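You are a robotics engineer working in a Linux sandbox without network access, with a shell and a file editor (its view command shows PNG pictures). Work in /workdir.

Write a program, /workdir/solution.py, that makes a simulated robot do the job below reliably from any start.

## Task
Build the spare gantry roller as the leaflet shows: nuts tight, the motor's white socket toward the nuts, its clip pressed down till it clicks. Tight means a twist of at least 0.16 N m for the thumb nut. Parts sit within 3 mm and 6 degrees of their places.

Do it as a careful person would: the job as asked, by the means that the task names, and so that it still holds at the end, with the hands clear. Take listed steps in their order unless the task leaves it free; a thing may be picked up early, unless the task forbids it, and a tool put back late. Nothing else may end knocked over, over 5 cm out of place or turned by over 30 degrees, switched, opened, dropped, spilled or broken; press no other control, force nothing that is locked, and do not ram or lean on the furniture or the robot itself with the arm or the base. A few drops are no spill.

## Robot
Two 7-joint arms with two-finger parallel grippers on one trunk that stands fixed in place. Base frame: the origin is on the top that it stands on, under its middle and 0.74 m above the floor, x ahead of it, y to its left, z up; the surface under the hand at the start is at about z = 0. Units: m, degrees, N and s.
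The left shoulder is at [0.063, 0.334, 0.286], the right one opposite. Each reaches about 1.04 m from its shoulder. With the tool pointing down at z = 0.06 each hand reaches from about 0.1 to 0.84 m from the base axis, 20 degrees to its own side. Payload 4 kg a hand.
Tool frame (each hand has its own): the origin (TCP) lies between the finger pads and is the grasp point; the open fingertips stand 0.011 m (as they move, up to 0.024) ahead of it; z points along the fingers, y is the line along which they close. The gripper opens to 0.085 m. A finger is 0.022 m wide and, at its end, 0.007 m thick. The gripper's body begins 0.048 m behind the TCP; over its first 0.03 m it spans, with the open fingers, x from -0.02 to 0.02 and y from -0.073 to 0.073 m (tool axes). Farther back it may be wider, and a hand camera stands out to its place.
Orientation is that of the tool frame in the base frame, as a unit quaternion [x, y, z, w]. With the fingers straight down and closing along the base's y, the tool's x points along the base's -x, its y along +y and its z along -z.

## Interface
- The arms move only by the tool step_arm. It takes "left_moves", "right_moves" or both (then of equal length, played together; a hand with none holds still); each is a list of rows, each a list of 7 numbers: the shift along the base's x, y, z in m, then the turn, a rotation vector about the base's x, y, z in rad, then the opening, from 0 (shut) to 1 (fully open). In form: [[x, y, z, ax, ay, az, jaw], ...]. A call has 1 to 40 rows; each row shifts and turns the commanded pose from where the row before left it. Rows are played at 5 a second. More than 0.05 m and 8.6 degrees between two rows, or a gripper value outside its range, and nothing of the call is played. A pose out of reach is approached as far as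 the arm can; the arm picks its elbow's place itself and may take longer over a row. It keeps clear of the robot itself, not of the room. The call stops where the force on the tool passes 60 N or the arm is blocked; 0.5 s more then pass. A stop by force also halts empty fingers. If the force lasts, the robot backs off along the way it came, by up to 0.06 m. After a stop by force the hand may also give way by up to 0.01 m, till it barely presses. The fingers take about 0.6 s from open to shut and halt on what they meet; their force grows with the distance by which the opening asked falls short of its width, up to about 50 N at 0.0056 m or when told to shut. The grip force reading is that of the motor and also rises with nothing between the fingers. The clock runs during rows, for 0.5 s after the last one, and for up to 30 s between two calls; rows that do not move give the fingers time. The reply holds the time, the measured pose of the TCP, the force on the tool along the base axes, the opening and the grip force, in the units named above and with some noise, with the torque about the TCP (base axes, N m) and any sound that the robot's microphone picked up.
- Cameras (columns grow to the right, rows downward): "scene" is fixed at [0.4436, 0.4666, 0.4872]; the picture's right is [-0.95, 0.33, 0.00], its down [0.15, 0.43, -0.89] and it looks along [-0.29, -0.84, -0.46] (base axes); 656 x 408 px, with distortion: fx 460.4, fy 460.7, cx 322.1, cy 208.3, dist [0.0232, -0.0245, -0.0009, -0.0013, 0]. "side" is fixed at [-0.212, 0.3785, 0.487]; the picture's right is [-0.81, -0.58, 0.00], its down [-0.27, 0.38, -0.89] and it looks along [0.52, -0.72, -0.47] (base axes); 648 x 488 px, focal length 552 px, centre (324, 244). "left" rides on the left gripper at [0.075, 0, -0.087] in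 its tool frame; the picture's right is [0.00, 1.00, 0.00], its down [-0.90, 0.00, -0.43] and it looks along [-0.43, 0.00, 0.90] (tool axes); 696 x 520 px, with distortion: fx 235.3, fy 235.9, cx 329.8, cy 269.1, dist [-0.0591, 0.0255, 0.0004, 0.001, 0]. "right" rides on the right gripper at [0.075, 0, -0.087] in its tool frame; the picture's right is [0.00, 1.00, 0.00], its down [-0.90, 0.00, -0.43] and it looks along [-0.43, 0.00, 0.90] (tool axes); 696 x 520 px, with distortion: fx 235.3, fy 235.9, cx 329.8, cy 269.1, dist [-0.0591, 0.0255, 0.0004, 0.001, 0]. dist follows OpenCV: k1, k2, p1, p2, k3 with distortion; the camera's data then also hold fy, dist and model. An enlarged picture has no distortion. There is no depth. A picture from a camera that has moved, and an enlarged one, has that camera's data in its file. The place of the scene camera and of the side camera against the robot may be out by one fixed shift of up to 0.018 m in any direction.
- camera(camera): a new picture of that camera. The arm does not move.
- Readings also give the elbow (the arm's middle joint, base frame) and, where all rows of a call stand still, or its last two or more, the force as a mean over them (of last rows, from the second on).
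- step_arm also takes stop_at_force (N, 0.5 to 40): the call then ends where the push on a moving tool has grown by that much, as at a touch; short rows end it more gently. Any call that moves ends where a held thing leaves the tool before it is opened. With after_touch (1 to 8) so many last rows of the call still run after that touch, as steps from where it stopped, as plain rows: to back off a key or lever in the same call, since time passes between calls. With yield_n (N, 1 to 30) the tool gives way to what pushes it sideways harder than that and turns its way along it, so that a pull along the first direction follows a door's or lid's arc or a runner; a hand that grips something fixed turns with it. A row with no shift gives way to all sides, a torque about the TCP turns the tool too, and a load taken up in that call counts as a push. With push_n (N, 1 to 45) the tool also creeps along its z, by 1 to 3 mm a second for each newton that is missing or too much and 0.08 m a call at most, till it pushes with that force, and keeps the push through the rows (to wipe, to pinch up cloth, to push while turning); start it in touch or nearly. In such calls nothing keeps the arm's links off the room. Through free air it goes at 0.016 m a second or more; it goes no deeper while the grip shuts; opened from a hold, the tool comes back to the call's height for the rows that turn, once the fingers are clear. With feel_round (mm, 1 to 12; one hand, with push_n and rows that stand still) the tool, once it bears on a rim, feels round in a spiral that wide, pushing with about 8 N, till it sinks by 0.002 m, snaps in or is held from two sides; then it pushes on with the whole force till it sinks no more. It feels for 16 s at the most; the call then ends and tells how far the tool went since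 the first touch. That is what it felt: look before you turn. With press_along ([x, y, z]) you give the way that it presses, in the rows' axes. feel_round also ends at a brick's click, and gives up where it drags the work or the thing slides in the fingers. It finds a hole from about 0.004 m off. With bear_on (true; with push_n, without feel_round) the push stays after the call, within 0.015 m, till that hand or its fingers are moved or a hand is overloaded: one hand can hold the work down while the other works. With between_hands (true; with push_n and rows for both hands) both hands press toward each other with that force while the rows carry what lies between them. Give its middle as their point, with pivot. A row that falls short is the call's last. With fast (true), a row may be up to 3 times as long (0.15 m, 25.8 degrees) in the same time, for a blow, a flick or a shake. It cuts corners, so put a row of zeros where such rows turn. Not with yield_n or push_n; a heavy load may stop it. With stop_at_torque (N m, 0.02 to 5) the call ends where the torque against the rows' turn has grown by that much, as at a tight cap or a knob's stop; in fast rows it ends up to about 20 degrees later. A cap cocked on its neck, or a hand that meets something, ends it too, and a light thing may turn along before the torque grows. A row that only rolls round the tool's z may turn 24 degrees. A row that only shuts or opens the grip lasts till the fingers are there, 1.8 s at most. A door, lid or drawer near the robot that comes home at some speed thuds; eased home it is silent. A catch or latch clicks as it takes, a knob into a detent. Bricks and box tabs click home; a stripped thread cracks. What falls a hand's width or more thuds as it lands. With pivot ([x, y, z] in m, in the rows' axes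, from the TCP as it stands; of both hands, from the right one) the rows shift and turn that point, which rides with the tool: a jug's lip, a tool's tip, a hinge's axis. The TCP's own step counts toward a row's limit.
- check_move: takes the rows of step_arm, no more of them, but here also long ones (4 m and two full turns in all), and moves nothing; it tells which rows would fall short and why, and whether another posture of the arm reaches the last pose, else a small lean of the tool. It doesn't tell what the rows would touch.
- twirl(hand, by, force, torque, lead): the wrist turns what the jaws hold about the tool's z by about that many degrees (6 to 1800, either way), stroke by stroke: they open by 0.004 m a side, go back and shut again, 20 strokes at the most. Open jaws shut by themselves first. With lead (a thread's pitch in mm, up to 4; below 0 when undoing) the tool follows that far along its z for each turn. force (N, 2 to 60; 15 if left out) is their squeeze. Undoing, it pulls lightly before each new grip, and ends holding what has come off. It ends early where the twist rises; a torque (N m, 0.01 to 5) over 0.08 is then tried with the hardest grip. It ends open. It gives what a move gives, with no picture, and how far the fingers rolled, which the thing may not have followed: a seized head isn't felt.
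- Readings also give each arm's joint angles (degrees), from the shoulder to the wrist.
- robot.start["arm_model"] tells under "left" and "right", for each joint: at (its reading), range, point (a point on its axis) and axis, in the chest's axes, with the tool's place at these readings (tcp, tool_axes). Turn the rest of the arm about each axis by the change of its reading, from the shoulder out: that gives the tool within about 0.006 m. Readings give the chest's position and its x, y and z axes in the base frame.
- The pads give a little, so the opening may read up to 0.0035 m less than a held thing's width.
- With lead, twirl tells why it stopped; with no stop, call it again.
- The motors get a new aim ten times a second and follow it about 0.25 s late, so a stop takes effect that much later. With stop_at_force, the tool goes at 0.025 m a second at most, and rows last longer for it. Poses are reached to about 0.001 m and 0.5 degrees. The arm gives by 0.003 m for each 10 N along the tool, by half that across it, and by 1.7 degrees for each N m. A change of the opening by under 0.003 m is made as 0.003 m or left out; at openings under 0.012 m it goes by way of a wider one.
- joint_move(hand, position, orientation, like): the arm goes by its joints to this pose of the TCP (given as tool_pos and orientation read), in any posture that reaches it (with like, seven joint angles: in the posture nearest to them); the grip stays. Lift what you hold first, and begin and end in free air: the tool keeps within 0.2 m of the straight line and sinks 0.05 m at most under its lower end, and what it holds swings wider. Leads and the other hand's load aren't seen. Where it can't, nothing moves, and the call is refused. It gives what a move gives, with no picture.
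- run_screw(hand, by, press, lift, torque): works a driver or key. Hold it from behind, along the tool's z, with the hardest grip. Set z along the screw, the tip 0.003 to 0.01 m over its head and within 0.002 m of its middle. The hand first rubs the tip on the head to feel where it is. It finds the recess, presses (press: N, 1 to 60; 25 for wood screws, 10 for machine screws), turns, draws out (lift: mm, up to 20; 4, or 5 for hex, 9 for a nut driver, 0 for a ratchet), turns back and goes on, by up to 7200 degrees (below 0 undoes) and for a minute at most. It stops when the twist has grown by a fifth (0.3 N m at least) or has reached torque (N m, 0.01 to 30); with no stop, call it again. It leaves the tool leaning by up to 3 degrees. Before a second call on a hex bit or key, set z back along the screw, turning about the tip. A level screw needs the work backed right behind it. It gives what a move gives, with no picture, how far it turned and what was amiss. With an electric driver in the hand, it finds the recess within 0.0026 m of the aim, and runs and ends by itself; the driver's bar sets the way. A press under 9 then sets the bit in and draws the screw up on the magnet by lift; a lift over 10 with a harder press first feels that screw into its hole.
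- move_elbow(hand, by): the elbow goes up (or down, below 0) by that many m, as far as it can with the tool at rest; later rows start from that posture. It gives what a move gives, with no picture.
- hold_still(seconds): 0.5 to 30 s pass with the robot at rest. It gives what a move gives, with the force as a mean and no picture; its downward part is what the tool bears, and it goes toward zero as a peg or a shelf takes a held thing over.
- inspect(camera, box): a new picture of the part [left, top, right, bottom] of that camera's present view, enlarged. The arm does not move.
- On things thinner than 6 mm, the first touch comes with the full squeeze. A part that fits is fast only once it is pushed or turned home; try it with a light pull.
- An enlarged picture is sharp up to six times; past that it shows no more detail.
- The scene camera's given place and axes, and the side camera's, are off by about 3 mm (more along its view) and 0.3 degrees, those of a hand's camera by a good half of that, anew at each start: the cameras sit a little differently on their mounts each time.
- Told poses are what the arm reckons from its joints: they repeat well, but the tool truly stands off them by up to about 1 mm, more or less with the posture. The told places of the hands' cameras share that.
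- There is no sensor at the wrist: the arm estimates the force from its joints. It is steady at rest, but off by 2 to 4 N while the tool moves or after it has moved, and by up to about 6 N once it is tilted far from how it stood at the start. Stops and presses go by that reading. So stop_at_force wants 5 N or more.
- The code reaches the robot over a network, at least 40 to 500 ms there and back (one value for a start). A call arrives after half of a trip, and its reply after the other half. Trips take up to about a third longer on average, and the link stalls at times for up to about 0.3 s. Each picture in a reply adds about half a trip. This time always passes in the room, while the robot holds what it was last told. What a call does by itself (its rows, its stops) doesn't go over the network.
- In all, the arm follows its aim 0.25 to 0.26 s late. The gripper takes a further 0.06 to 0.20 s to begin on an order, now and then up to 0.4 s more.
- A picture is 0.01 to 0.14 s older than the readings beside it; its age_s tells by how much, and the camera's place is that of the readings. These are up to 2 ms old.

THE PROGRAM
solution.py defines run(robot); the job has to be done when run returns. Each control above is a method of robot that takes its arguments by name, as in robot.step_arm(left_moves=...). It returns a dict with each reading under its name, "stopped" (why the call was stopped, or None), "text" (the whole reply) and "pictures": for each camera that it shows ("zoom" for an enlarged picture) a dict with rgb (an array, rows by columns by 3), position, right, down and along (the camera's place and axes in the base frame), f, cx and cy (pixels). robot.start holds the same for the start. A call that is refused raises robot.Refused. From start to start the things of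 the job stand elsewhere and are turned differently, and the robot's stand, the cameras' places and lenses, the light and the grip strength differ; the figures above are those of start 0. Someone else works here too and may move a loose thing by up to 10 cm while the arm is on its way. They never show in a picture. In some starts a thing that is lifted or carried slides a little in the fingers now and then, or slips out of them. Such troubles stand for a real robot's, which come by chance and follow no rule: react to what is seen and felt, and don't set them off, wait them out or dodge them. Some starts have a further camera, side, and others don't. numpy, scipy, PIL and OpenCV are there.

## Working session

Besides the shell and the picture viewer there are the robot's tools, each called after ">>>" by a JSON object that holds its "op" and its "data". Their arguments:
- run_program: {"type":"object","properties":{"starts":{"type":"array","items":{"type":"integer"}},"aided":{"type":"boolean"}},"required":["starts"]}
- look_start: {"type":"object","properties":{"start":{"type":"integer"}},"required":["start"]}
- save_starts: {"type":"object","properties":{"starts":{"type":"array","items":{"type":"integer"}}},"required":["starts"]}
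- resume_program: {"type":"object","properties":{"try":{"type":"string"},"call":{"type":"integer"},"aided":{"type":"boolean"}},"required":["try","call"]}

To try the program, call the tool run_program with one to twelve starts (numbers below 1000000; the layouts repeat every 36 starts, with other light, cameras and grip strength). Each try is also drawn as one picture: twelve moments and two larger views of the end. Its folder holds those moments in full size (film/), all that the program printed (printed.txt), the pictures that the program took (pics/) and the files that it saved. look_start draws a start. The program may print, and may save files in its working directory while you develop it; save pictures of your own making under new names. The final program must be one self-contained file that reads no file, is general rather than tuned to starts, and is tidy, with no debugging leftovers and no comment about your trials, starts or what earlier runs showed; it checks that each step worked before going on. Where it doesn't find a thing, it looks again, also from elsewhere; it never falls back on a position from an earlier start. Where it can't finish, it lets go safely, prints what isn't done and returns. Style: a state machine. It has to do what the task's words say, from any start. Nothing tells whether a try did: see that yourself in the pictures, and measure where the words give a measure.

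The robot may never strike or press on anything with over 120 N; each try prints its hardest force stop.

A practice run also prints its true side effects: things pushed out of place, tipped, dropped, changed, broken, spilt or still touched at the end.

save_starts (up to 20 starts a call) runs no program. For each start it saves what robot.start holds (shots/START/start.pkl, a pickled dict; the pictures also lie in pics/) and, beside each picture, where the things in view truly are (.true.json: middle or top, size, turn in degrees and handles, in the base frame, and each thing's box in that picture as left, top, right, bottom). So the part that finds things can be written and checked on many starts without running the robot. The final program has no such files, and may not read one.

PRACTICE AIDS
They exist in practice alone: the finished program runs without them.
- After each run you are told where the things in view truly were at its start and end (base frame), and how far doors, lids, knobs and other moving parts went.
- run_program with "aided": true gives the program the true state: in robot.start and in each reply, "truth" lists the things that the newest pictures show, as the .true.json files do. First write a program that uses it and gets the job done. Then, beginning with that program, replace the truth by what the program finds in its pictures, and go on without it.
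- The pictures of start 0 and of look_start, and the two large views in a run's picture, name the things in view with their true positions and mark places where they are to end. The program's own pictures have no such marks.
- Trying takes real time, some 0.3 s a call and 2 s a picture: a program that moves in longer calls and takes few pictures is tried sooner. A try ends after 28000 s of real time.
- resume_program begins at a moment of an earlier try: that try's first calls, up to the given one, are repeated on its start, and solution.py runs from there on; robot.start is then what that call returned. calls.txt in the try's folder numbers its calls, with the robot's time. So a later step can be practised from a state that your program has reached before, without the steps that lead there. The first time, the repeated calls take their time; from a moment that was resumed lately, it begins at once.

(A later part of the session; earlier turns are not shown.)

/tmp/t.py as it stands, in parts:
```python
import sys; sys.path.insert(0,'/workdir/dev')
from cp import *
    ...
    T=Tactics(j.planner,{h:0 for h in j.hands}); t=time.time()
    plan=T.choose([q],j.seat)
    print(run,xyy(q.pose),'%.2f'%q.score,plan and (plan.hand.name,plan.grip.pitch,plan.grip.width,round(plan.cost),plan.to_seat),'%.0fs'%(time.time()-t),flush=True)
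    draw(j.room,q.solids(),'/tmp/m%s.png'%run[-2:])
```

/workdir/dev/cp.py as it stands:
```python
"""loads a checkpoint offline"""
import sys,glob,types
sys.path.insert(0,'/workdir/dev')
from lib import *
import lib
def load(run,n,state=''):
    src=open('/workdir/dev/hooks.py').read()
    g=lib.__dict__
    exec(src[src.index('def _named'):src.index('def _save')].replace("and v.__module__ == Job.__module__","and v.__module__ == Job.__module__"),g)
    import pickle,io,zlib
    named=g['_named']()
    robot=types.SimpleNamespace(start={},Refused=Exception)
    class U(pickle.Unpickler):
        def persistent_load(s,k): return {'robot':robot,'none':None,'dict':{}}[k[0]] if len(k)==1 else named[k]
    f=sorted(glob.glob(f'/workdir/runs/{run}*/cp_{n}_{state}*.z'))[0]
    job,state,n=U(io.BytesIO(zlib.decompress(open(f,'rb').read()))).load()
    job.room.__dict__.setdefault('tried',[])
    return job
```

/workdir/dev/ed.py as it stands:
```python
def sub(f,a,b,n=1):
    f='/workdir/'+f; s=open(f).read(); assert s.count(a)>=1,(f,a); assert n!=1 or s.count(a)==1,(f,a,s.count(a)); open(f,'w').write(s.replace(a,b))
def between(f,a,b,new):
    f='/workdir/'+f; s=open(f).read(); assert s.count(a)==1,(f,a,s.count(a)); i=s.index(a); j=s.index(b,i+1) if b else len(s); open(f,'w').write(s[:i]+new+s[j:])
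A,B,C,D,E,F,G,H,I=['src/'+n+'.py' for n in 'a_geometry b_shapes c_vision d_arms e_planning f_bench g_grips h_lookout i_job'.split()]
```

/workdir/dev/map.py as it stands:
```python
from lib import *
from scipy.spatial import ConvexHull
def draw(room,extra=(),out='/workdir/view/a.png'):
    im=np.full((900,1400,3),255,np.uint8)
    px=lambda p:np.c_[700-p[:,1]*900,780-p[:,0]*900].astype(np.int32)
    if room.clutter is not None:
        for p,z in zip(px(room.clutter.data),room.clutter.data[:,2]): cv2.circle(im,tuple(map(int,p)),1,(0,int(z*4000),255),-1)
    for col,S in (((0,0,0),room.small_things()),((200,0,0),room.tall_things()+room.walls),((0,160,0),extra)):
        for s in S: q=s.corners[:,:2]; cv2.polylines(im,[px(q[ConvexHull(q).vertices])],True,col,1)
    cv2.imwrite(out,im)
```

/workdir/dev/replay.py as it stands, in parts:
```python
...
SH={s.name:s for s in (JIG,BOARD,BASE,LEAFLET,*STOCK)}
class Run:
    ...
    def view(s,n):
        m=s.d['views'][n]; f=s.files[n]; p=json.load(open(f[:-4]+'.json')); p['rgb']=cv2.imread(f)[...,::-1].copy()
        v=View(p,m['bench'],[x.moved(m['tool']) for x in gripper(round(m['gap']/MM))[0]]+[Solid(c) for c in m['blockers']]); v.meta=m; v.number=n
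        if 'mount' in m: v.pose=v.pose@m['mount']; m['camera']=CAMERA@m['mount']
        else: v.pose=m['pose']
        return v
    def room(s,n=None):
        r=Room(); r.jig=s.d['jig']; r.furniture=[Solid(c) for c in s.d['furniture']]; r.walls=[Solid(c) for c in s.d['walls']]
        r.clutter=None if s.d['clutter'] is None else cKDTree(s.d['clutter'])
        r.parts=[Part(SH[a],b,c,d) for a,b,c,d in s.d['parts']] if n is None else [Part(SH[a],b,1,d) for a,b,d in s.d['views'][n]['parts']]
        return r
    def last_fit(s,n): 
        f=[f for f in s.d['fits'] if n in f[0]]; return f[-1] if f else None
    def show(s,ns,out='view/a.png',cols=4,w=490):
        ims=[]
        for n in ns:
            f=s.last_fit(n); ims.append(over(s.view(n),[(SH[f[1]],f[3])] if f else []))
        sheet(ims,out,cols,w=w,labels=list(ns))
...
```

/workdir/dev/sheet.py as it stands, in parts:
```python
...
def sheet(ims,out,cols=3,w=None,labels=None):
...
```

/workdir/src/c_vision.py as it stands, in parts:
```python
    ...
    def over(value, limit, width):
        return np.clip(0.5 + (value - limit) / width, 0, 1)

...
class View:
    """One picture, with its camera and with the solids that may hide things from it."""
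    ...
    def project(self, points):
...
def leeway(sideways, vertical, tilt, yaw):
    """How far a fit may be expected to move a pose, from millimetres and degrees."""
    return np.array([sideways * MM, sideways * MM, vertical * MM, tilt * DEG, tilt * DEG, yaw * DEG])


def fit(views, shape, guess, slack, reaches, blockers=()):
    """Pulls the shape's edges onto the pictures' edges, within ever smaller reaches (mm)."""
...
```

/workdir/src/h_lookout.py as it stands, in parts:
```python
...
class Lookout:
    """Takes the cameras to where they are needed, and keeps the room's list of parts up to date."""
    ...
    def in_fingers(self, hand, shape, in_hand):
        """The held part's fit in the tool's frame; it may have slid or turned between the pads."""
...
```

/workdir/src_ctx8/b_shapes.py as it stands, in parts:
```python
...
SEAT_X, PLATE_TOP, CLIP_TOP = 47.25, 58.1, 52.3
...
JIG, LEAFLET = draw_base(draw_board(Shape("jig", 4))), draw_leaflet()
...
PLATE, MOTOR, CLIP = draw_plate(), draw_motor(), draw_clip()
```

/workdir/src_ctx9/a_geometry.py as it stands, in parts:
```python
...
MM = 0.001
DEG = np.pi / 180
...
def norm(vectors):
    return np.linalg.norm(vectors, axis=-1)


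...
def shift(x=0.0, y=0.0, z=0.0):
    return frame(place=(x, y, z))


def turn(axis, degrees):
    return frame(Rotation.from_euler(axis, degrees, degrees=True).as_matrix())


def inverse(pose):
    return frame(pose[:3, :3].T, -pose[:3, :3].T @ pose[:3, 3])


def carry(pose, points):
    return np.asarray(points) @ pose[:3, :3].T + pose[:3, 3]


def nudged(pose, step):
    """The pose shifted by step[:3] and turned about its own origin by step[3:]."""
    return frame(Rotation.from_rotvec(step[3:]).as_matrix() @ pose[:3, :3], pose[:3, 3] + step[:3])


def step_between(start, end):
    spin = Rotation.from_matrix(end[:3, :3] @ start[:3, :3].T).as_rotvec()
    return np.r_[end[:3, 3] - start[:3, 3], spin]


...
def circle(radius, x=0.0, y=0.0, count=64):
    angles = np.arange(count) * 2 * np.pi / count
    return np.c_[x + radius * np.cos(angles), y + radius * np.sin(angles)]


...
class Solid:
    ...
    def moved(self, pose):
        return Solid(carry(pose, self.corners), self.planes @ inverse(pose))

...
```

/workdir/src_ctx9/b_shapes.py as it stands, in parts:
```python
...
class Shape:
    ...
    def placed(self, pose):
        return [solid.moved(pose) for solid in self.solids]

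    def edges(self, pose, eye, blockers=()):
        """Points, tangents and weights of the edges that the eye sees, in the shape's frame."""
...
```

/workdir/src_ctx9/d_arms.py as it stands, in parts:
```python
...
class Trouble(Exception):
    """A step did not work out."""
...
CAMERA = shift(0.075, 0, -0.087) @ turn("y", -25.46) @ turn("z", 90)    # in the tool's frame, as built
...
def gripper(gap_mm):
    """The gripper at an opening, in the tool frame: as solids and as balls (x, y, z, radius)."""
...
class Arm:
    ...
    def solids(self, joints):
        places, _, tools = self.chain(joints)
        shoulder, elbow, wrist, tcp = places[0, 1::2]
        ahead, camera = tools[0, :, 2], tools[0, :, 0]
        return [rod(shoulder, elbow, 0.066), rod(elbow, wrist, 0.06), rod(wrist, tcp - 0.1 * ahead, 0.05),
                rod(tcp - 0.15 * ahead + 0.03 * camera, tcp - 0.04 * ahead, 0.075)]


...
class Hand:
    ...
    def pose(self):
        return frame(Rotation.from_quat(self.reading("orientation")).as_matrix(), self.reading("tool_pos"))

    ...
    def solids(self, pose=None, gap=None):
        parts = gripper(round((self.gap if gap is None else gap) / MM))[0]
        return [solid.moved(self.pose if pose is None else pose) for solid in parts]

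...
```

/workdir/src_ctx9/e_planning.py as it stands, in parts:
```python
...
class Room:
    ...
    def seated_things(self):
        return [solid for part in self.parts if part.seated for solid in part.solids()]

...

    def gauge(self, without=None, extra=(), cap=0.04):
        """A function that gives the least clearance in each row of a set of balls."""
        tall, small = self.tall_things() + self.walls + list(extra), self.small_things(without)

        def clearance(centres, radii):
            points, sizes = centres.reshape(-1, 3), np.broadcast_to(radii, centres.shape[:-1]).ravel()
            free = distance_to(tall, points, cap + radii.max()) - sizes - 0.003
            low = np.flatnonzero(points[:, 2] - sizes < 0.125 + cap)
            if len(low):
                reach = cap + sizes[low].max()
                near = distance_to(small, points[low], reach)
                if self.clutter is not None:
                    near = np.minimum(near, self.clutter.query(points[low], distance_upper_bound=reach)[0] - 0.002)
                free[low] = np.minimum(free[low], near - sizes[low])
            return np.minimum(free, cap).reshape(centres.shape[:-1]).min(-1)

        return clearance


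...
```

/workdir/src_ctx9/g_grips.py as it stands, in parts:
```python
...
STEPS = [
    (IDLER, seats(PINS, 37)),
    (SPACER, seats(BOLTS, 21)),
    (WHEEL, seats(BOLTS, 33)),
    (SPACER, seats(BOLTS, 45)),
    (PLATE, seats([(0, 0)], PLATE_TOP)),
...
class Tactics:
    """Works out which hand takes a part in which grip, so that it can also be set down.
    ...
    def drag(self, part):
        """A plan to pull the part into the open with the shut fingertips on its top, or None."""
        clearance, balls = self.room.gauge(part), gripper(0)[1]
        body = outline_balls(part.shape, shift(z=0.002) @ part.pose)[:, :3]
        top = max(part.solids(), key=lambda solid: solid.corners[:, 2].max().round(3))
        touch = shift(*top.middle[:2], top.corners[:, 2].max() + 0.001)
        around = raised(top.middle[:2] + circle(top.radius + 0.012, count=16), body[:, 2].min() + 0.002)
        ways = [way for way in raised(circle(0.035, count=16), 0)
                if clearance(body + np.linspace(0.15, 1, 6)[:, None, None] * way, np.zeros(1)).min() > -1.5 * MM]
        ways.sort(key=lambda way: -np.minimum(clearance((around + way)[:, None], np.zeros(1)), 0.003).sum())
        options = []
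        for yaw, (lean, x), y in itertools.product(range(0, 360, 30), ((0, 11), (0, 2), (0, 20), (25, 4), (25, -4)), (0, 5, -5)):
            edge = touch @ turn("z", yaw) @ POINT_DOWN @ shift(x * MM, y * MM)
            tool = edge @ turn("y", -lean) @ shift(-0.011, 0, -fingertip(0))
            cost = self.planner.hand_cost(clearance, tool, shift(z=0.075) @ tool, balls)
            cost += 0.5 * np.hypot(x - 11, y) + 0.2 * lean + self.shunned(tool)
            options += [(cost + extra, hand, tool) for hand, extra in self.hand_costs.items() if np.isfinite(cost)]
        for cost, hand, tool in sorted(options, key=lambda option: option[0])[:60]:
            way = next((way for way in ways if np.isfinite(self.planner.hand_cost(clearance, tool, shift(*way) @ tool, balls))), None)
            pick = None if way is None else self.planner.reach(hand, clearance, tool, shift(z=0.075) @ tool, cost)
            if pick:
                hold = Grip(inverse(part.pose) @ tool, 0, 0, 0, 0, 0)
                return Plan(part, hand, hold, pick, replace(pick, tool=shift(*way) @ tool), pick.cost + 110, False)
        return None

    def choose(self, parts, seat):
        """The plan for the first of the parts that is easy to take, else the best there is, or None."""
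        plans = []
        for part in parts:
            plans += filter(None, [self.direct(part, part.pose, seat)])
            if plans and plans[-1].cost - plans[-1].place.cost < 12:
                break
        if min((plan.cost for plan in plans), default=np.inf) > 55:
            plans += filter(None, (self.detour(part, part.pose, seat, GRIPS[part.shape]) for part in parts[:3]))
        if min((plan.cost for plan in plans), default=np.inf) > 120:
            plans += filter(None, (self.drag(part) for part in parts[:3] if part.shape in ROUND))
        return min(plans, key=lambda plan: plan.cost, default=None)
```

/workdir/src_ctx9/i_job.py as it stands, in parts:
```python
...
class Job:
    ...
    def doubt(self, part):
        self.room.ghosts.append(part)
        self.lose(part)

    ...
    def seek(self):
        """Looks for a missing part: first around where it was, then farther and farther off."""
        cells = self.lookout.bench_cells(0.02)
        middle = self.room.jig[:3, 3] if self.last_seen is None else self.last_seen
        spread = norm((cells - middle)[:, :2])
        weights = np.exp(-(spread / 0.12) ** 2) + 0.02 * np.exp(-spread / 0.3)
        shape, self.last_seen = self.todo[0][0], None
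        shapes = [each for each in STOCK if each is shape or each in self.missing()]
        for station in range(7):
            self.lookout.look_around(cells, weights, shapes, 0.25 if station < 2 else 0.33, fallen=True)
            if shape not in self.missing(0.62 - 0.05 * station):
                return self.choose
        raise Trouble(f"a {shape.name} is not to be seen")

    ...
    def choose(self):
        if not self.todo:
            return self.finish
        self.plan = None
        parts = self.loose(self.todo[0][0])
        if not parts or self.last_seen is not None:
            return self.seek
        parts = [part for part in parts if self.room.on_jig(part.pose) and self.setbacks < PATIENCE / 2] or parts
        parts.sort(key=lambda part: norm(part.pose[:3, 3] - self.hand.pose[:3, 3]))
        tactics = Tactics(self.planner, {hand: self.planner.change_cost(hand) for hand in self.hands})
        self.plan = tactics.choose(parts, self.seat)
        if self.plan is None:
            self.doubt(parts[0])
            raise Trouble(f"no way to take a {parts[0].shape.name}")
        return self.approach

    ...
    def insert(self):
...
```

```bash
cd /workdir; cat > /tmp/e.py <<'E'
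import sys; sys.path.insert(0,'/workdir/dev')
from ed import *
sub(G,"((0, 11), (0, 2), (0, 20), (25, 4), (25, -4))","((0, 11), (0, 2), (0, 20), (25, 4), (25, -4), (45, 0))")
sub(G,"pick.cost + 110, False)","pick.cost + 160, False)")
sub(G,"default=np.inf) > 120:","default=np.inf) > 170:")
sub(E,'''    def gauge(self, without''','''    def trim_clutter(self, part):
        """The map errs on the safe side; where a part is seen to lie, the ground is no higher than its foot."""
        if self.clutter is not None:
            points, foot = self.clutter.data, min(solid.corners[:, 2].min() for solid in part.solids())
            points = points[(norm((points - part.pose[:3, 3])[:, :2]) > 0.035) | (points[:, 2] < foot - 0.003)]
            self.clutter = cKDTree(points) if len(points) else None

    def gauge(self, without''')
sub(I,'''            self.doubt(parts[0])
            raise Trouble(f"no way to take a {parts[0].shape.name}")''','''            self.room.trim_clutter(parts[0])
            self.doubt(parts[0])
            raise Trouble(f"no way to take the {parts[0].shape.name}")''')
sub(I,'f"a {shape.name} is not to be seen"','f"no {shape.name} is to be seen"')
sub('../tmp/t.py',"    plan=T.choose([q],j.seat)\n","    plan=T.choose([q],j.seat)\n    if not plan: print('trim'); j.room.trim_clutter(q); plan=Tactics(j.planner,{h:0 for h in j.hands}).choose([q],j.seat)\n")
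E
python /tmp/e.py; python /tmp/t.py; grep -n -B12 -A2 'does not stand' runs/030_start67/log.txt | grep -E 'held|seat|insert|TROUBLE|plan|stop_at' | cut -c1-200
```

```text
030_start50 [273.2, 160.1, 7.5, -42.4, 90.4] 0.51 ('left', 45, 0.016, 36, True) 1s
trim
030_start37 [227.4, -188.2, 8.1, -178.9, 90.3] 0.80 ('left', 0, 0.016, 75, False) 8s
trim
030_start72 [121.9, -335.2, 6.4, -0.5, 0.2] 0.84 None 6s
030_start69 [270.0, 129.2, 22.5, 99.8, 90.0] 0.67 ('right', 45, 0.018000000000000002, 55, True) 3s
030_start53 [210.3, 248.6, 23.2, 167.7, 89.9] 0.75 ('right', -45, 0.018000000000000002, 39, True) 0s
030_start59 [404.2, -134.8, 13.6, 124.7, 90.4] 0.75 ('right', 0, 0.028, 151, False) 1s
809-held clip [0.8 0.1 0.7 0.1 1.5 0.3] sup0.80 col0.86 seen0.94
811-seat [-0.5 -0.3 -0.1  0.   0.2 -0.5] sup0.61 seen0.56
812-== insert
813-#470 t1028.7 r1945 cpu0.0 step_arm right {'stop_at_force': 6} 20rows d[  1.1  -0.8 -67.9] jaw0.0 -> [ 343.7 -330.2  111.7] F[0.9, -1.5, 3.8] gap49.5 gf37 q[ 0 48  0 93  0 86  0] T[0.36, -0.24, -0.
815-on_seat clip False [-2.1  0.1  0.6  0.5 -0.1 -8.7] [0.61 0.42 0.42]
816:TROUBLE in insert : the clip does not stand in its slots
819-plan clip [467.0, -717.4, 10.1, -62.5, 88.7] right pitch -45 cost 30.9 pick 0.0 place 24.1 [-0. 41. -0. 91.  0. 94.  0.] [ 0. 40. -0. 93.  0. 93.  0.] 
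824-held clip [0.  0.  0.  0.  0.1 0.1] sup0.81 col0.86 seen0.93
826-seat [-0.5 -0.4 -0.3  0.   0.3 -0.5] sup0.62 seen0.57
827-== insert
828-#476 t1038.2 r1984 cpu0.0 step_arm right {'stop_at_force': 6} 20rows d[  1.3  -0.8 -68.2] jaw0.0 -> [ 343.9 -329.8  111.9] F[1.6, -2.1, 2.5] gap49.5 gf38 q[ 0 48  0 93  0 86  0] T[0.48, -0.19, -0.
830-on_seat clip False [ 0.1  0.1  0.7 -0.2  0.1  2.4] [0.71 0.37 0.5 ]
831:TROUBLE in insert : the clip does not stand in its slots
834-plan clip [467.0, -717.4, 10.1, -62.5, 88.7] right pitch -45 cost 45.9 pick 0.0 place 39.1 [-0. 41. -0. 91.  0. 94.  0.] [ 0. 40. -0. 93.  0. 93.  0.] 
839-held clip [ 0.1  0.  -0.  -0.   0.2 -0. ] sup0.80 col0.81 seen0.95
841-seat [-0.6 -0.5 -0.3  0.1  0.2 -0.4] sup0.61 seen0.55
842-== insert
843-#482 t1047.8 r2026 cpu0.0 step_arm right {'stop_at_force': 6} 20rows d[  1.2  -1.  -68.2] jaw0.0 -> [ 343.8 -330.4  111.7] F[1.5, -1.9, 1.8] gap49.5 gf38 q[ 0 48  0 93  0 86  0] T[0.5, -0.02, -0.2
845-on_seat clip False [ 0.6 -0.4 -0.1 -0.1  0.1  5.5] [0.49 0.47 0.59]
846:TROUBLE in insert : the clip does not stand in its slots
```

```bash
cd /workdir; grep -h 'on_seat clip' runs/0[23]*/log.txt | tail -22; awk '/^#482 /,0' runs/030_start67/log.txt | grep -E '^(plan|TROUBLE|==|on_seat)' | cut -c1-110 | tr '\n' ';' | cut -c1-1500; python - <<'E'
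import sys; sys.path.insert(0,'/workdir/dev')
from replay import *
r=Run('030_start67'); ns=[n for n in sorted(r.files) if n>470 and r.last_fit(n) and r.last_fit(n)[1]=='clip']; print(ns)
ns=[n for n in ns if r.d['views'][n]['tool'][2,3]<.12][:3]+ns[-1:]
r.show(ns,cols=4,w=440)
E
```

```text
on_seat clip True [ 1.5  1.5 -0.3 -0.2 -0.3 -0.4] [0.8  1.   0.78]
on_seat clip True [ 0.8 -2.3  1.4 -0.5  0.8 -0.5] [0.86 0.82 0.85]
on_seat clip True [ 1.6 -0.4 -0.1 -0.2 -0.2 -0.3] [0.83 1.   0.83]
on_seat clip True [ 0.3 -0.1  2.3 -0.5  0.6 -0.7] [0.89 1.   0.86]
on_seat clip True [ 0.8 -0.1 -0.8 -0.2  1.5 -0.1] [0.84 0.86 0.81]
on_seat clip False [ 1.5 -0.6 -0.3  0.1  0.  -9.1] [0.18 0.12 0.78]
on_seat clip False [-0.7 -0.5 -2.   0.1 -0.3  5.4] [0.17 0.   0.82]
on_seat clip False [-1.1 -0.3 -1.1  0.1  0.1  6.8] [0.17 0.07 0.71]
on_seat clip True [ 2.   0.6 -0.1  0.1  0.6 -0.6] [0.76 1.   0.78]
on_seat clip True [ 1.1 -0.3 -0.1 -0.   0.5  0.3] [0.74 1.   0.79]
on_seat clip True [ 0.4  0.5 -0.1 -0.2  1.4 -0.4] [0.86 0.79 0.86]
on_seat clip False [-2.1  0.1  0.6  0.5 -0.1 -8.7] [0.61 0.42 0.42]
on_seat clip False [ 0.1  0.1  0.7 -0.2  0.1  2.4] [0.71 0.37 0.5 ]
on_seat clip False [ 0.6 -0.4 -0.1 -0.1  0.1  5.5] [0.49 0.47 0.59]
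on_seat clip True [-0.2 -1.6  2.2 -0.   0.2 -0.2] [0.53 1.   0.56]
on_seat clip True [ 0.1 -0.5 -0.1 -0.3  0.5 -0.9] [0.69 1.   0.79]
on_seat clip False [ 0.6 -0.4 -0.1 -0.1  0.1  5.5] [0.49 0.47 0.59];TROUBLE in insert : the clip does not stand in its slots;== recover;plan clip [467.0, -717.4, 10.1, -62.5, 88.7] right pitch -45 cost 59.2 pick 0.0 place 1.0 [-0. 41. -0. 91.  0.;== bring;== aim;== insert;== release;== choose;plan clip [199.8, -90.0, 9.7, 6.7, 90.0] right pitch 45 cost 35.1 pick 0.1 place 10.1 [52. 52. -0. 85. -5. 88.;== approach;== pick;== bring;== aim;== insert;on_seat clip True [-0.2 -1.6  2.2 -0.   0.2 -0.2] [0.53 1.   0.56];== release;== press;== verify;on_seat clip True [ 0.1 -0.5 -0.1 -0.3  0.5 -0.9] [0.69 1.   0.79];== choose;== finish;
[471, 474, 477, 480, 483, 488, 493, 498, 501, 511]
```

View /workdir/view/a.png

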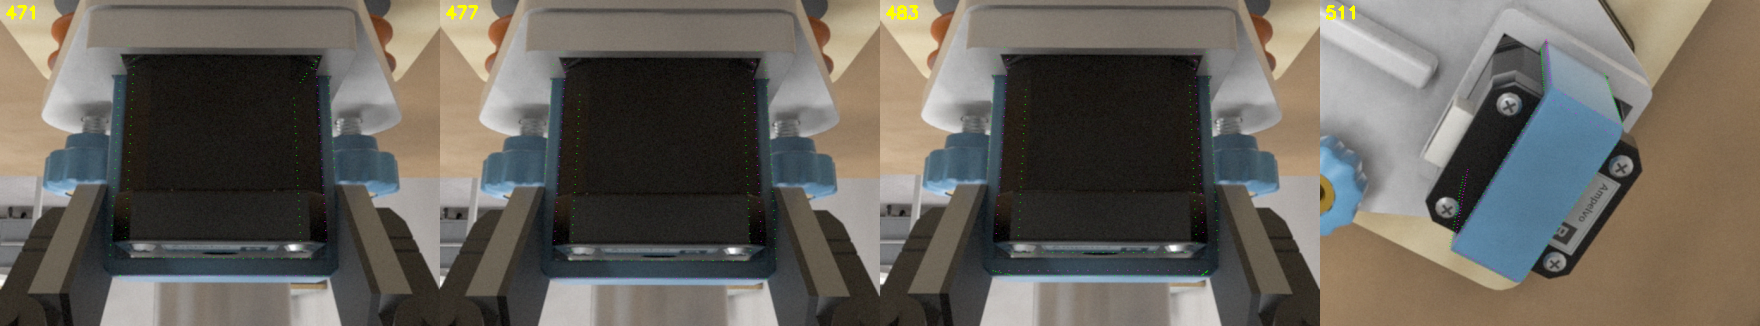

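```bash
cd /workdir; cat > /tmp/t2.py <<'E'
import sys; sys.path.insert(0,'/workdir/dev')
from replay import *
r=Run('030_start67')
for n in (471,477,483,501):
    v=r.view(n); room=r.room(n); seat=v.meta['jig']@STEPS[-1][1][0]
    bl=JIG.placed(room.jig)+room.seated_things()
    f0=fit([v],CLIP,seat,leeway(2,2,2,2),(2.5,1.5,1,.6),bl); s=''
    for name,T in (('ok',seat),('ok2',f0.pose),('z-10',shift(z=-.01)@f0.pose),('z-6',shift(z=-.006)@f0.pose),('x8',shift(.008)@f0.pose),('x-8',shift(-.008)@f0.pose),('r15',f0.pose@shift(z=.038)@turn('y',15)@shift(z=-.038)),('r-15',f0.pose@shift(z=.038)@turn('y',-15)@shift(z=-.038))):
        f=fit([v],CLIP,T,leeway(2,2,2,2),(2.5,1.5,1,.6),bl); d=abs(step_between(T,f.pose))/leeway(4,3,3,6)
        s+=' | %s s%.2f c%.2f d%.1f'%(name,f.support,f.colour,d.max())
    print(n,'seen %.2f'%f0.seen,s)
E
python /tmp/t2.py; awk '/plan clip/,0' runs/028_start14/log.txt | grep -v -E 'inspect|hold_still|camera' | head -24 | cut -c1-230
```

```text
471 seen 0.54  | ok s0.62 c0.41 d0.3 | ok2 s0.68 c0.41 d0.2 | z-10 s0.57 c0.45 d0.3 | z-6 s0.53 c0.41 d0.4 | x8 s0.64 c0.43 d1.7 | x-8 s0.68 c0.78 d0.9 | r15 s0.57 c0.25 d0.7 | r-15 s0.43 c0.44 d1.1
477 seen 0.59  | ok s0.70 c0.43 d0.3 | ok2 s0.74 c0.43 d0.2 | z-10 s0.62 c0.51 d0.1 | z-6 s0.63 c0.42 d0.1 | x8 s0.71 c0.38 d1.7 | x-8 s0.65 c0.65 d1.0 | r15 s0.53 c0.30 d0.6 | r-15 s0.44 c0.55 d1.1
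483 seen 0.62  | ok s0.64 c0.50 d0.2 | ok2 s0.67 c0.44 d0.1 | z-10 s0.56 c0.44 d0.4 | z-6 s0.54 c0.46 d0.3 | x8 s0.59 c0.51 d1.6 | x-8 s0.69 c0.82 d0.9 | r15 s0.56 c0.28 d0.8 | r-15 s0.45 c0.46 d1.2
501 seen 0.58  | ok s0.73 c1.00 d0.4 | ok2 s0.73 c1.00 d0.0 | z-10 s0.58 c0.50 d0.3 | z-6 s0.62 c1.00 d0.5 | x8 s0.24 c0.50 d0.9 | x-8 s0.28 c0.50 d0.1 | r15 s0.50 c1.00 d2.3 | r-15 s0.53 c1.00 d2.2
plan clip [222.8, -247.5, 10.5, -136.5, 90.0] left pitch 90 cost 66.9 pick 0.1 place 0.1 [75. 55. -0. 57.  0. 68. 14.] [ 64.  55.  -0.  56.   0.  68. -19.] ASIDE [310.0, -219.8, 9.9, 135.0, 90.0]
== approach
#376 t945.5 r4726 cpu1.4 joint_move right  -> [ 482.1 -299.6  309.3] F[1.3, -0.8, -0.2] gap62.4 gf0 q[ 31  14  17  94  15  70 -58] off2
#377 t950.1 r4728 cpu0.0 joint_move left  -> [230.   20.5 239.6] F[1.8, 0.3, 2.7] gap85.2 gf0 q[ 64  10   4 108   0  61 115] off4
#378 t951.5 r4729 cpu0.0 joint_move left  -> [230.2  20.4 199.7] F[2.9, 0.0, 2.9] gap85.2 gf0 q[ 61  14   0 112   0  54 115] off0
#381 t960.3 r4735 cpu0.1 joint_move left  -> [230.5  20.  199.8] F[2.4, 0.9, 1.4] gap85.2 gf0 q[ 61  14   0 112   0  54   0] off0
#384 t969.1 r4740 cpu0.1 joint_move left  -> [229.8  20.3 199.5] F[2.5, 0.3, 0.8] gap85.2 gf0 q[  62   14    1  113    0   54 -114] off1
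mount [-1.1  0.9 -2.3 -0.  -0.1 -0. ] jig [230.1, 19.1, 0.0, -0.2, 0.0]
#387 t972.6 r4744 cpu0.1 step_arm left  2rows d[0. 0. 0.] jaw63.3 -> [229.9  20.4 200.4] F[2.0, 0.1, 0.7] gap63.2 gf0 q[  62   13    1  113    0   54 -114]
#388 t976.1 r4746 cpu0.0 joint_move right  -> [ 444.7 -213.2  701.3] F[1.9, -0.3, -3.3] gap62.4 gf0 q[ 16 -20  -4  79   5  58 -57] off1
#389 t983.7 r4750 cpu0.0 joint_move left  -> [ 223.3 -283.2  100.5] F[1.7, 1.2, 2.7] gap63.2 gf0 q[75 55 -1 57  1 68 13] off1
locate clip [221.8, -248.8, 10.5, 80.2, 89.3] [-1.  -1.3  0.  -0.7  0.2 -0.2] sup0.87 col0.56 seen1.00
== pick
#391 t988.5 r4754 cpu0.1 step_arm left {'stop_at_force': 8} 17rows d[ -1.1  -1.1 -74.5] jaw63.3 -> [ 222.8 -285.1   25.2] F[3.6, 1.6, 2.9] gap63.2 gf0 q[74 60 -2 61  2 59 13]
#392 t990.5 r4756 cpu0.0 step_arm left  2rows d[0. 0. 0.] jaw0.0 -> [ 222.8 -285.2   25.7] F[3.7, 1.6, 2.9] gap49.6 gf42 q[74 60 -2 61  2 58 13]
#393 t993.0 r4758 cpu0.0 step_arm left  8rows d[ 0.2  0.9 90. ] jaw0.0 -> [ 222.7 -284.3  115.1] F[3.1, -1.2, 0.1] gap49.6 gf42 q[74 54 -2 57  2 69 13]
== bring
#394 t995.7 r4761 cpu0.0 joint_move left  -> [ 336.  -245.5   99. ] F[0.7, -0.6, 1.3] gap49.6 gf42 q[ 64  55   0  57   0  68 -19] off0
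== aim
held clip [-0.5 -0.1  0.7 -0.1 -0.3 -0. ] sup0.81 col0.87 seen0.93
== insert
#396 t1001.6 r4768 cpu0.3 step_arm left {'stop_at_force': 6} 20rows d[  0.2  -0.4 -75.1] jaw0.0 -> [ 336.4 -246.3   25.7] F[1.4, -0.8, 4.5] gap49.6 gf42 q[ 64  60   0  60   0  59 -19]
inserted [ 0.7 -0.6  0.  -0.1 -0.  -0.2] entry 5.0
== release
```

```bash
cd /workdir; awk '/^#397 /,0' runs/028_start14/log.txt | grep -v -E 'inspect|hold_still|camera|joint_move' | sed -n '1,24p' | cut -c1-230; for f in runs/02[2-8]*/log.txt runs/030*/log.txt; do grep -A7 '^held clip' $f | grep -E '^(held|inserted)|feel_round' | cut -c1-90 | tr '\n' ' '; echo; done | grep .
```

```text
#397 t1003.2 r4769 cpu0.0 step_arm left  2rows d[0. 0. 0.] jaw63.3 -> [ 335.8 -245.5   23.7] F[3.1, -2.0, 2.1] gap63.2 gf0 q[ 64  60   0  60   0  59 -19]
#398 t1005.7 r4770 cpu0.0 step_arm left  8rows d[ 0.   0.  95.1] jaw63.3 -> [ 335.8 -245.2  119.6] F[2.1, 0.6, 0.1] gap63.2 gf0 q[ 64  54   0  56   0  70 -19]
== choose
plan clip [310.0, -219.8, 9.9, 135.0, 90.0] right pitch 45 cost 41.2 pick 0.1 place 13.3 [-10.  44.   1. 106. -25.  72. -17.] [ 38.  47.  -0.  77. -26.  94. 149.] 
== approach
locate clip [311.5, -219.7, 9.5, 133.7, 89.7] [ 1.5  0.2 -0.4 -0.3 -0.2 -0.2] sup0.87 col0.88 seen1.00
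== pick
#402 t1018.0 r4778 cpu0.0 step_arm right {'stop_at_force': 8} 17rows d[  1.3   0.1 -75.1] jaw62.0 -> [ 348.4 -256.5   24. ] F[0.8, -0.9, 0.1] gap62.4 gf0 q[-10  53   0 106 -27  63 -13]
#403 t1020.2 r4780 cpu0.0 step_arm right  2rows d[0. 0. 0.] jaw0.0 -> [ 348.6 -256.6   23.9] F[0.7, -1.1, 0.4] gap49.6 gf42 q[-10  53   0 106 -27  63 -13]
#404 t1022.5 r4782 cpu0.0 step_arm right  7rows d[-0.3  0.3 90. ] jaw0.0 -> [ 347.4 -256.2  114.3] F[1.3, -2.0, -1.1] gap49.6 gf42 q[-10  42   1 106 -25  73 -18]
== bring
== aim
held clip [ 3.5 -0.1  9.4 -1.1  8.2  0. ] sup0.79 col1.00 seen0.94
seat [ 0.4  2.  -1.5  0.1  0.7 -0.4] sup0.65 seen0.44
== insert
#409 t1041.0 r4813 cpu0.0 step_arm right {'stop_at_force': 6} 20rows d[  2.    2.6 -63.4] jaw0.0 -> [294.6  21.  120.8] F[1.1, -1.1, 1.9] gap49.6 gf42 q[ 39  47  -2  83 -21  80 149] T[0.11, 0.15, 0.22] STOP:stopped in row 17 ( tou
#410 t1058.5 r5041 cpu0.0 step_arm right {'push_n': 8, 'feel_round': 3, 'press_along': [0, 0, -1]} 3rows d[0. 0. 0.] jaw0.0 -> [294.5  19.2 120.6] F[3.7, -0.4, 8.3] gap49.6 gf41 q[ 36  47  -6  84 -19  78 147] | the right tool went
inserted [ 0.4 -2.2  4.8  0.6 -0.6 -0.2] entry 48.0
== release
#411 t1060.4 r5056 cpu0.0 step_arm right  2rows d[0. 0. 0.] jaw63.3 -> [294.3  19.2 120.6] F[0.2, 0.0, -0.5] gap63.6 gf0 q[ 36  47  -6  84 -19  78 147]
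#412 t1062.4 r5058 cpu0.0 step_arm right  6rows d[ 0.   0.  77.6] jaw63.3 -> [290.7  18.  195.4] F[0.2, -0.8, -1.4] gap63.6 gf0 q[ 36  41  -8  80 -19  87 142]
== press
#413 t1064.2 r5059 cpu0.1 step_arm right  2rows d[0. 0. 0.] jaw0.0 -> [290.4  18.  194.8] F[0.3, -0.8, -1.2] gap0.0 gf33 q[ 36  41  -8  80 -19  88 142]
#415 t1070.9 r5065 cpu0.0 step_arm right {'stop_at_force': 6} 15rows d[  0.   0. -40.] jaw0.0 -> [278.5  20.5 131. ] F[-0.2, 0.1, 0.2] gap0.0 gf34 q[ 57  27  -1 108   0  46 122]
held clip [-0.5  0.1 -0.4 -0.1  0.2  0. ] sup0.85 col1.00 seen0.94 inserted [ 0.2 -0.1  0.2  0.1  0.1 -0.2] entry 5.0 held clip [-0.1 -0.1  0.3  0.1 -1.5 -0.1] sup0.74 col1.00 seen1.00 inserted [ 0.6 -0.1  1.7  0.  -0.3 -0.1] entry 48.0 
held clip [-0.1  0.2  1.1  0.1 -1.1  0.2] sup0.83 col1.00 seen0.93 inserted [ 1.3 -0.   1.6  0.1  0.1 -0.2] entry 5.0 held clip [1.1 0.  0.5 0.2 1.  0. ] sup0.85 col1.00 seen0.94 inserted [ 0.4 -0.5  0.6  0.1 -0.2  0. ] entry 48.0 
held clip [-0.   0.2  0.6  0.4 -0.5  0.1] sup0.81 col1.00 seen0.93 inserted [-0.1 -0.4  0.7  0.2  0.  -0.2] entry 5.0 held clip [-0.   0.1  0.5  0.2 -0.   0. ] sup0.73 col1.00 seen0.89 inserted [-0.4 -0.3  2.2  0.2  0.   0.3] entry 48.0 
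held clip [ 0.3  0.   0.2 -0.  -0.5  0. ] sup0.81 col0.95 seen1.00 inserted [0.2 0.5 0.8 0.1 0.1 0.2] entry 5.0 held clip [-1.5  0.   3.  -0.1 -3.1 -0.1] sup0.78 col0.98 seen1.00 inserted [ 0.1 -0.1  1.5 -0.  -0.2 -0.2] entry 48.0 
held clip [ 0.1  0.1 -0.7  0.5  0.9  0.3] sup0.88 col0.74 seen0.57 inserted [ 0.2  0.4  0.1  0.2 -0.1  0.1] entry 5.0 held clip [-5.5  0.1  4.6  0.  -5.3 -0. ] sup0.83 col1.00 seen0.95 inserted [-0.2 -0.1 -0.3  0.   0.  -0.2] entry 5.0 held clip [-1.1  0.   1.4  0.1 -1.1  0. ] sup0.80 col0.72 seen0.95 inserted [-0.3  0.1  1.3 -0.   0.6  0.1] entry 48.0 
held clip [-0.5 -0.1  0.7 -0.1 -0.3 -0. ] sup0.81 col0.87 seen0.93 inserted [ 0.7 -0.6  0.  -0.1 -0.  -0.2] entry 5.0 held clip [ 3.5 -0.1  9.4 -1.1  8.2  0. ] sup0.79 col1.00 seen0.94 #410 t1058.5 r5041 cpu0.0 step_arm right {'push_n': 8, 'feel_round': 3, 'press_along': [0, inserted [ 0.4 -2.2  4.8  0.6 -0.6 -0.2] entry 48.0 
held clip [-0.3 -0.1  1.   0.1 -0.3  0.2] sup0.67 col1.00 seen1.00 inserted [ 0.3 -0.2  0.4 -0.1  0.1 -0.1] entry 5.0 held clip [-0.1  0.1  0.4  0.2  0.8  0.1] sup0.79 col1.00 seen0.94 inserted [ 0.6  0.2  0.9 -0.3  0.  -0.1] entry 48.0 
held clip [-0.1 -0.1  0.9 -0.4 -1.   0.3] sup0.83 col0.95 seen0.93 inserted [0.2 0.2 1.2 0.3 0.4 0.1] entry 5.0 held clip [ 0.4 -0.1  1.5 -0.1 -0.7 -0. ] sup0.82 col0.81 seen0.95 inserted [-0.3 -0.2  1.7  0.1  0.1 -0.1] entry 48.0 
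held clip [-0.4 -0.1  4.8 -0.2 -1.9  0.2] sup0.82 col0.84 seen0.95 inserted [-0.1  0.2  1.5 -0.1  0.4  0.2] entry 48.0 
held clip [0.8 0.1 0.7 0.1 1.5 0.3] sup0.80 col0.86 seen0.94 held clip [0.  0.  0.  0.  0.1 0.1] sup0.81 col0.86 seen0.93 held clip [ 0.1  0.  -0.  -0.   0.2 -0. ] sup0.80 col0.81 seen0.95 held clip [ 0.5 -0.  -0.2  0.2  0.6 -0.1] sup0.86 col1.00 seen0.94 inserted [-0.1  0.3  0.3 -0.5  0.   0.1] entry 5.0 held clip [-0.4 -0.  -0.2  0.2 -0.1 -0.1] sup0.63 col1.00 seen0.90 inserted [-0.4  0.1  2.4  0.1 -0.  -0.1] entry 48.0 
```

```bash
cd /workdir; cat > /tmp/e.py <<'E'
import sys; sys.path.insert(0,'/workdir/dev')
from ed import *
between(I,"        if plan.to_seat and shape is CLIP and self.setbacks","        return self.release","")
E
python /tmp/e.py; cat > /tmp/t2.py <<'E'
import sys; sys.path.insert(0,'/workdir/dev')
from replay import *
import types
r=Run('028_start14')
n=[n for n in sorted(r.files) if 404<n<409][0]; v=r.view(n); raw=v.pose
fs=[f for f in r.d['fits'] if n in f[0]]
hand=types.SimpleNamespace(pose=v.meta['tool'],camera=v.meta['camera'],solids=lambda T:[x.moved(T) for x in gripper(round(v.meta['gap']/MM))[0]])
L=Lookout.__new__(Lookout); L.close_look=lambda *a:v
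ih=[f for f in fs if True][27][2]
for k in range(3):
    f=L.in_fingers(hand,CLIP,ih); print((step_between(ih,f.pose)*[1e3,1e3,1e3,57.3,57.3,57.3]).round(1),f.support,f.colour); ih=f.pose
im=over(v,[(CLIP,f.pose)])
v2=r.view(n+1); f2=r.last_fit(n+1)
sheet([im,over(v2,[(SH[f2[1]],f2[3])])],'/workdir/view/a.png',2)
E
python /tmp/t2.py
```

```text
Traceback (most recent call last):
  File "/tmp/t2.py", line 4, in <module>
    r=Run('028_start14')
  File "/workdir/dev/replay.py", line 6, in __init__
    s.dir=sorted(glob.glob(f'/workdir/runs/{name}*'))[0]; s.d=pickle.load(open(s.dir+'/dump.pkl','rb')); s.start=int(s.dir.split('start')[-1].split('_')[0])
                                                                          ~~~~^^^^^^^^^^^^^^^^^^^^^^^^
FileNotFoundError: [Errno 2] No such file or directory: '/workdir/runs/028_start14/dump.pkl'
```

View /workdir/view/a.png

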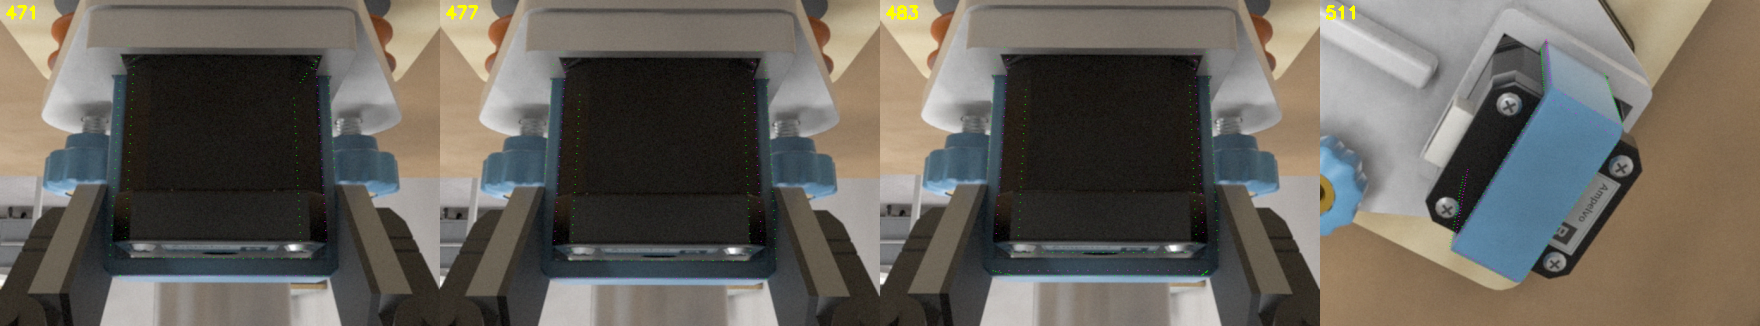

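```bash
cd /workdir; ls runs/028_start14/cp_40*; cat > /tmp/t2.py <<'E'
import sys; sys.path.insert(0,'/workdir/dev')
from cp import *
import json,os
d='/workdir/runs/028_start14'
n=int(glob.glob(d+'/cp_40[5-8]_aim.z')[0].split('cp_')[1].split('_')[0]); j=load('028_start14',n,'aim')
calls=[int(l.split()[0][1:]) for l in open(d+'/log.txt') if l.startswith('#') and l.split()[4] in('inspect','camera')]
files=[f for f in sorted(glob.glob(d+'/pics/*.png'),key=lambda f:int(os.path.basename(f).split('_')[0])) if not os.path.basename(f).startswith('000')]
print(len(calls),len(files)); F=dict(zip(calls,files))
def view(k):
    f=F[k]; p=json.load(open(f[:-4]+'.json')); p['rgb']=cv2.imread(f)[...,::-1].copy(); h=j.hand
    v=View(p,h.first_view.bench,h.solids()); v.pose=nudged(v.pose,h.offset)@inverse(CAMERA)@h.camera; return v
v=view(n+1); j.lookout.close_look=lambda *a:v; ih=j.in_hand
for k in range(3):
    f=j.lookout.in_fingers(j.hand,CLIP,ih); print((step_between(ih,f.pose)*[1e3,1e3,1e3,57.3,57.3,57.3]).round(1),f.support,f.colour); ih=f.pose
im=over(v,[(CLIP,f.pose)])
v2=view(n+2)
sheet([im,over(v2,[(PLATE,j.room.jig@shift(z=PLATE_TOP*MM))])],'/workdir/view/a.png',2)
E
python /tmp/t2.py
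```

```text
runs/028_start14/cp_406_aim.z
runs/028_start14/cp_40_choose.z
350 350
[ 3.5 -0.1  9.4 -1.1  8.2  0. ] 0.7855713962565327 1.0
[-0. -0. -0.  0. -0.  0.] 0.7851248645950258 1.0
[-0.  -0.   0.1  0.   0.1  0. ] 0.7882303368617107 1.0
```

View /workdir/view/a.png

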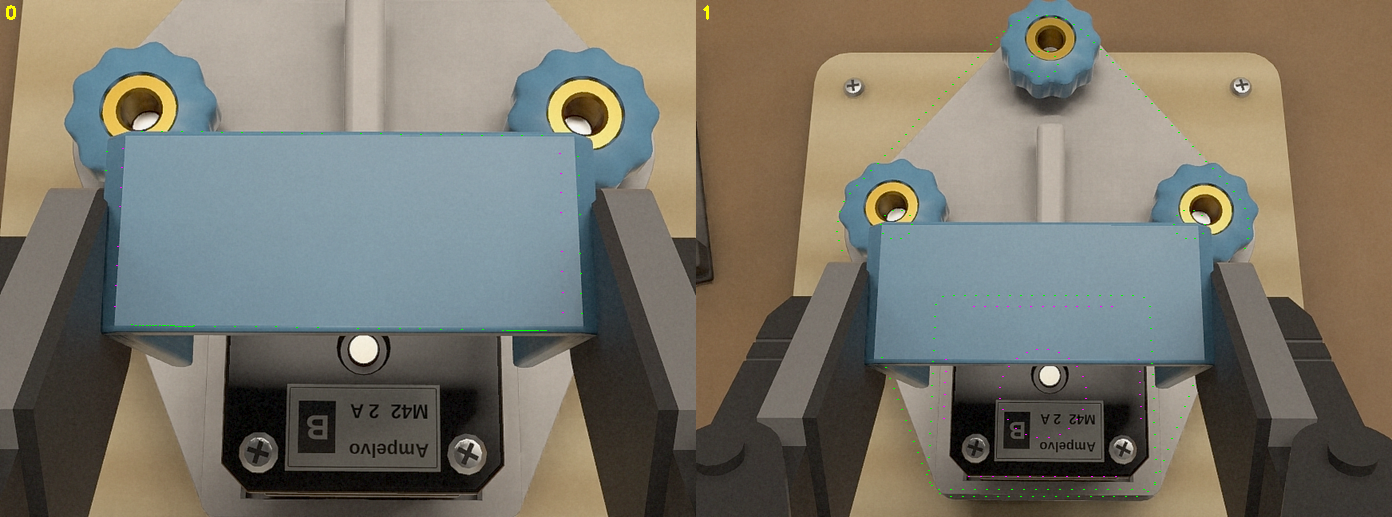

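```bash
cd /workdir; cat >> /tmp/t2.py <<'E'
play = np.array([4 * MM, 0.2 * MM, 4 * MM, 0.6 * DEG, 8 * DEG, 0.4 * DEG]); res=[]
for x,z,lean in itertools.product((-6,-3,0,3,6),(-4,0,3,6,10),(-24,-16,-8,0,8,16)):
    T=shift(x * MM, 0, z * MM) @ shift(z=0.015) @ turn("y", lean) @ shift(z=-0.015)@j.in_hand
    f=fit([v],CLIP,T,play,(2.5,1.5,1)); f=fit([v],CLIP,f.pose,play,(1.2,.8,.6,.4))
    d=step_between(j.in_hand,f.pose)*[1e3,1e3,1e3,57.3,57.3,57.3]
    if not any(norm(d-e)<2.5 for _,e,_ in res): res.append((f.score,d,f))
res.sort(key=lambda a:-a[0])
for s,d,f in res[:9]: print('%.2f'%s,d.round(1),'edges',CLIP.edges(f.pose,v.eye,v.blockers)[2].sum().round())
def big(T):
    im=v.rgb.copy(); P,_,w=CLIP.edges(T,v.eye,v.blockers)
    for u,k in zip(v.project(carry(T,P)),w): cv2.circle(im,tuple(map(int,u)),2,(0,255,0) if k>.9 else (255,0,255),-1)
    return im[90:420,60:640].copy()
sheet([big(j.in_hand)]+[big(f.pose) for _,_,f in res[:5]],'/workdir/view/a.png',3)
E
python /tmp/t2.py | tail -9
```

```text
0.80 [10.2 -0.1 13.4 -0.7 17.1 -0.4] edges 102.0
0.78 [ 3.5 -0.1  9.4 -1.1  8.2  0. ] edges 102.0
0.73 [11.3  0.1 10.9  0.1 16.5  0.2] edges 103.0
0.73 [ 5.2  0.   7.5 -0.7  8.6  0.3] edges 103.0
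0.67 [1.  0.1 3.8 0.3 2.4 0.2] edges 119.0
0.67 [-1.1  0.1  6.   0.8  1.9  0.6] edges 118.0
0.64 [-0.5  0.   7.7 -1.   3.5 -0.3] edges 120.0
0.45 [16.4  0.1 13.8  0.1 23.2  0.1] edges 129.0
0.45 [-4.5  0.1 -5.3  0.1 -9.1  0.1] edges 120.0
```

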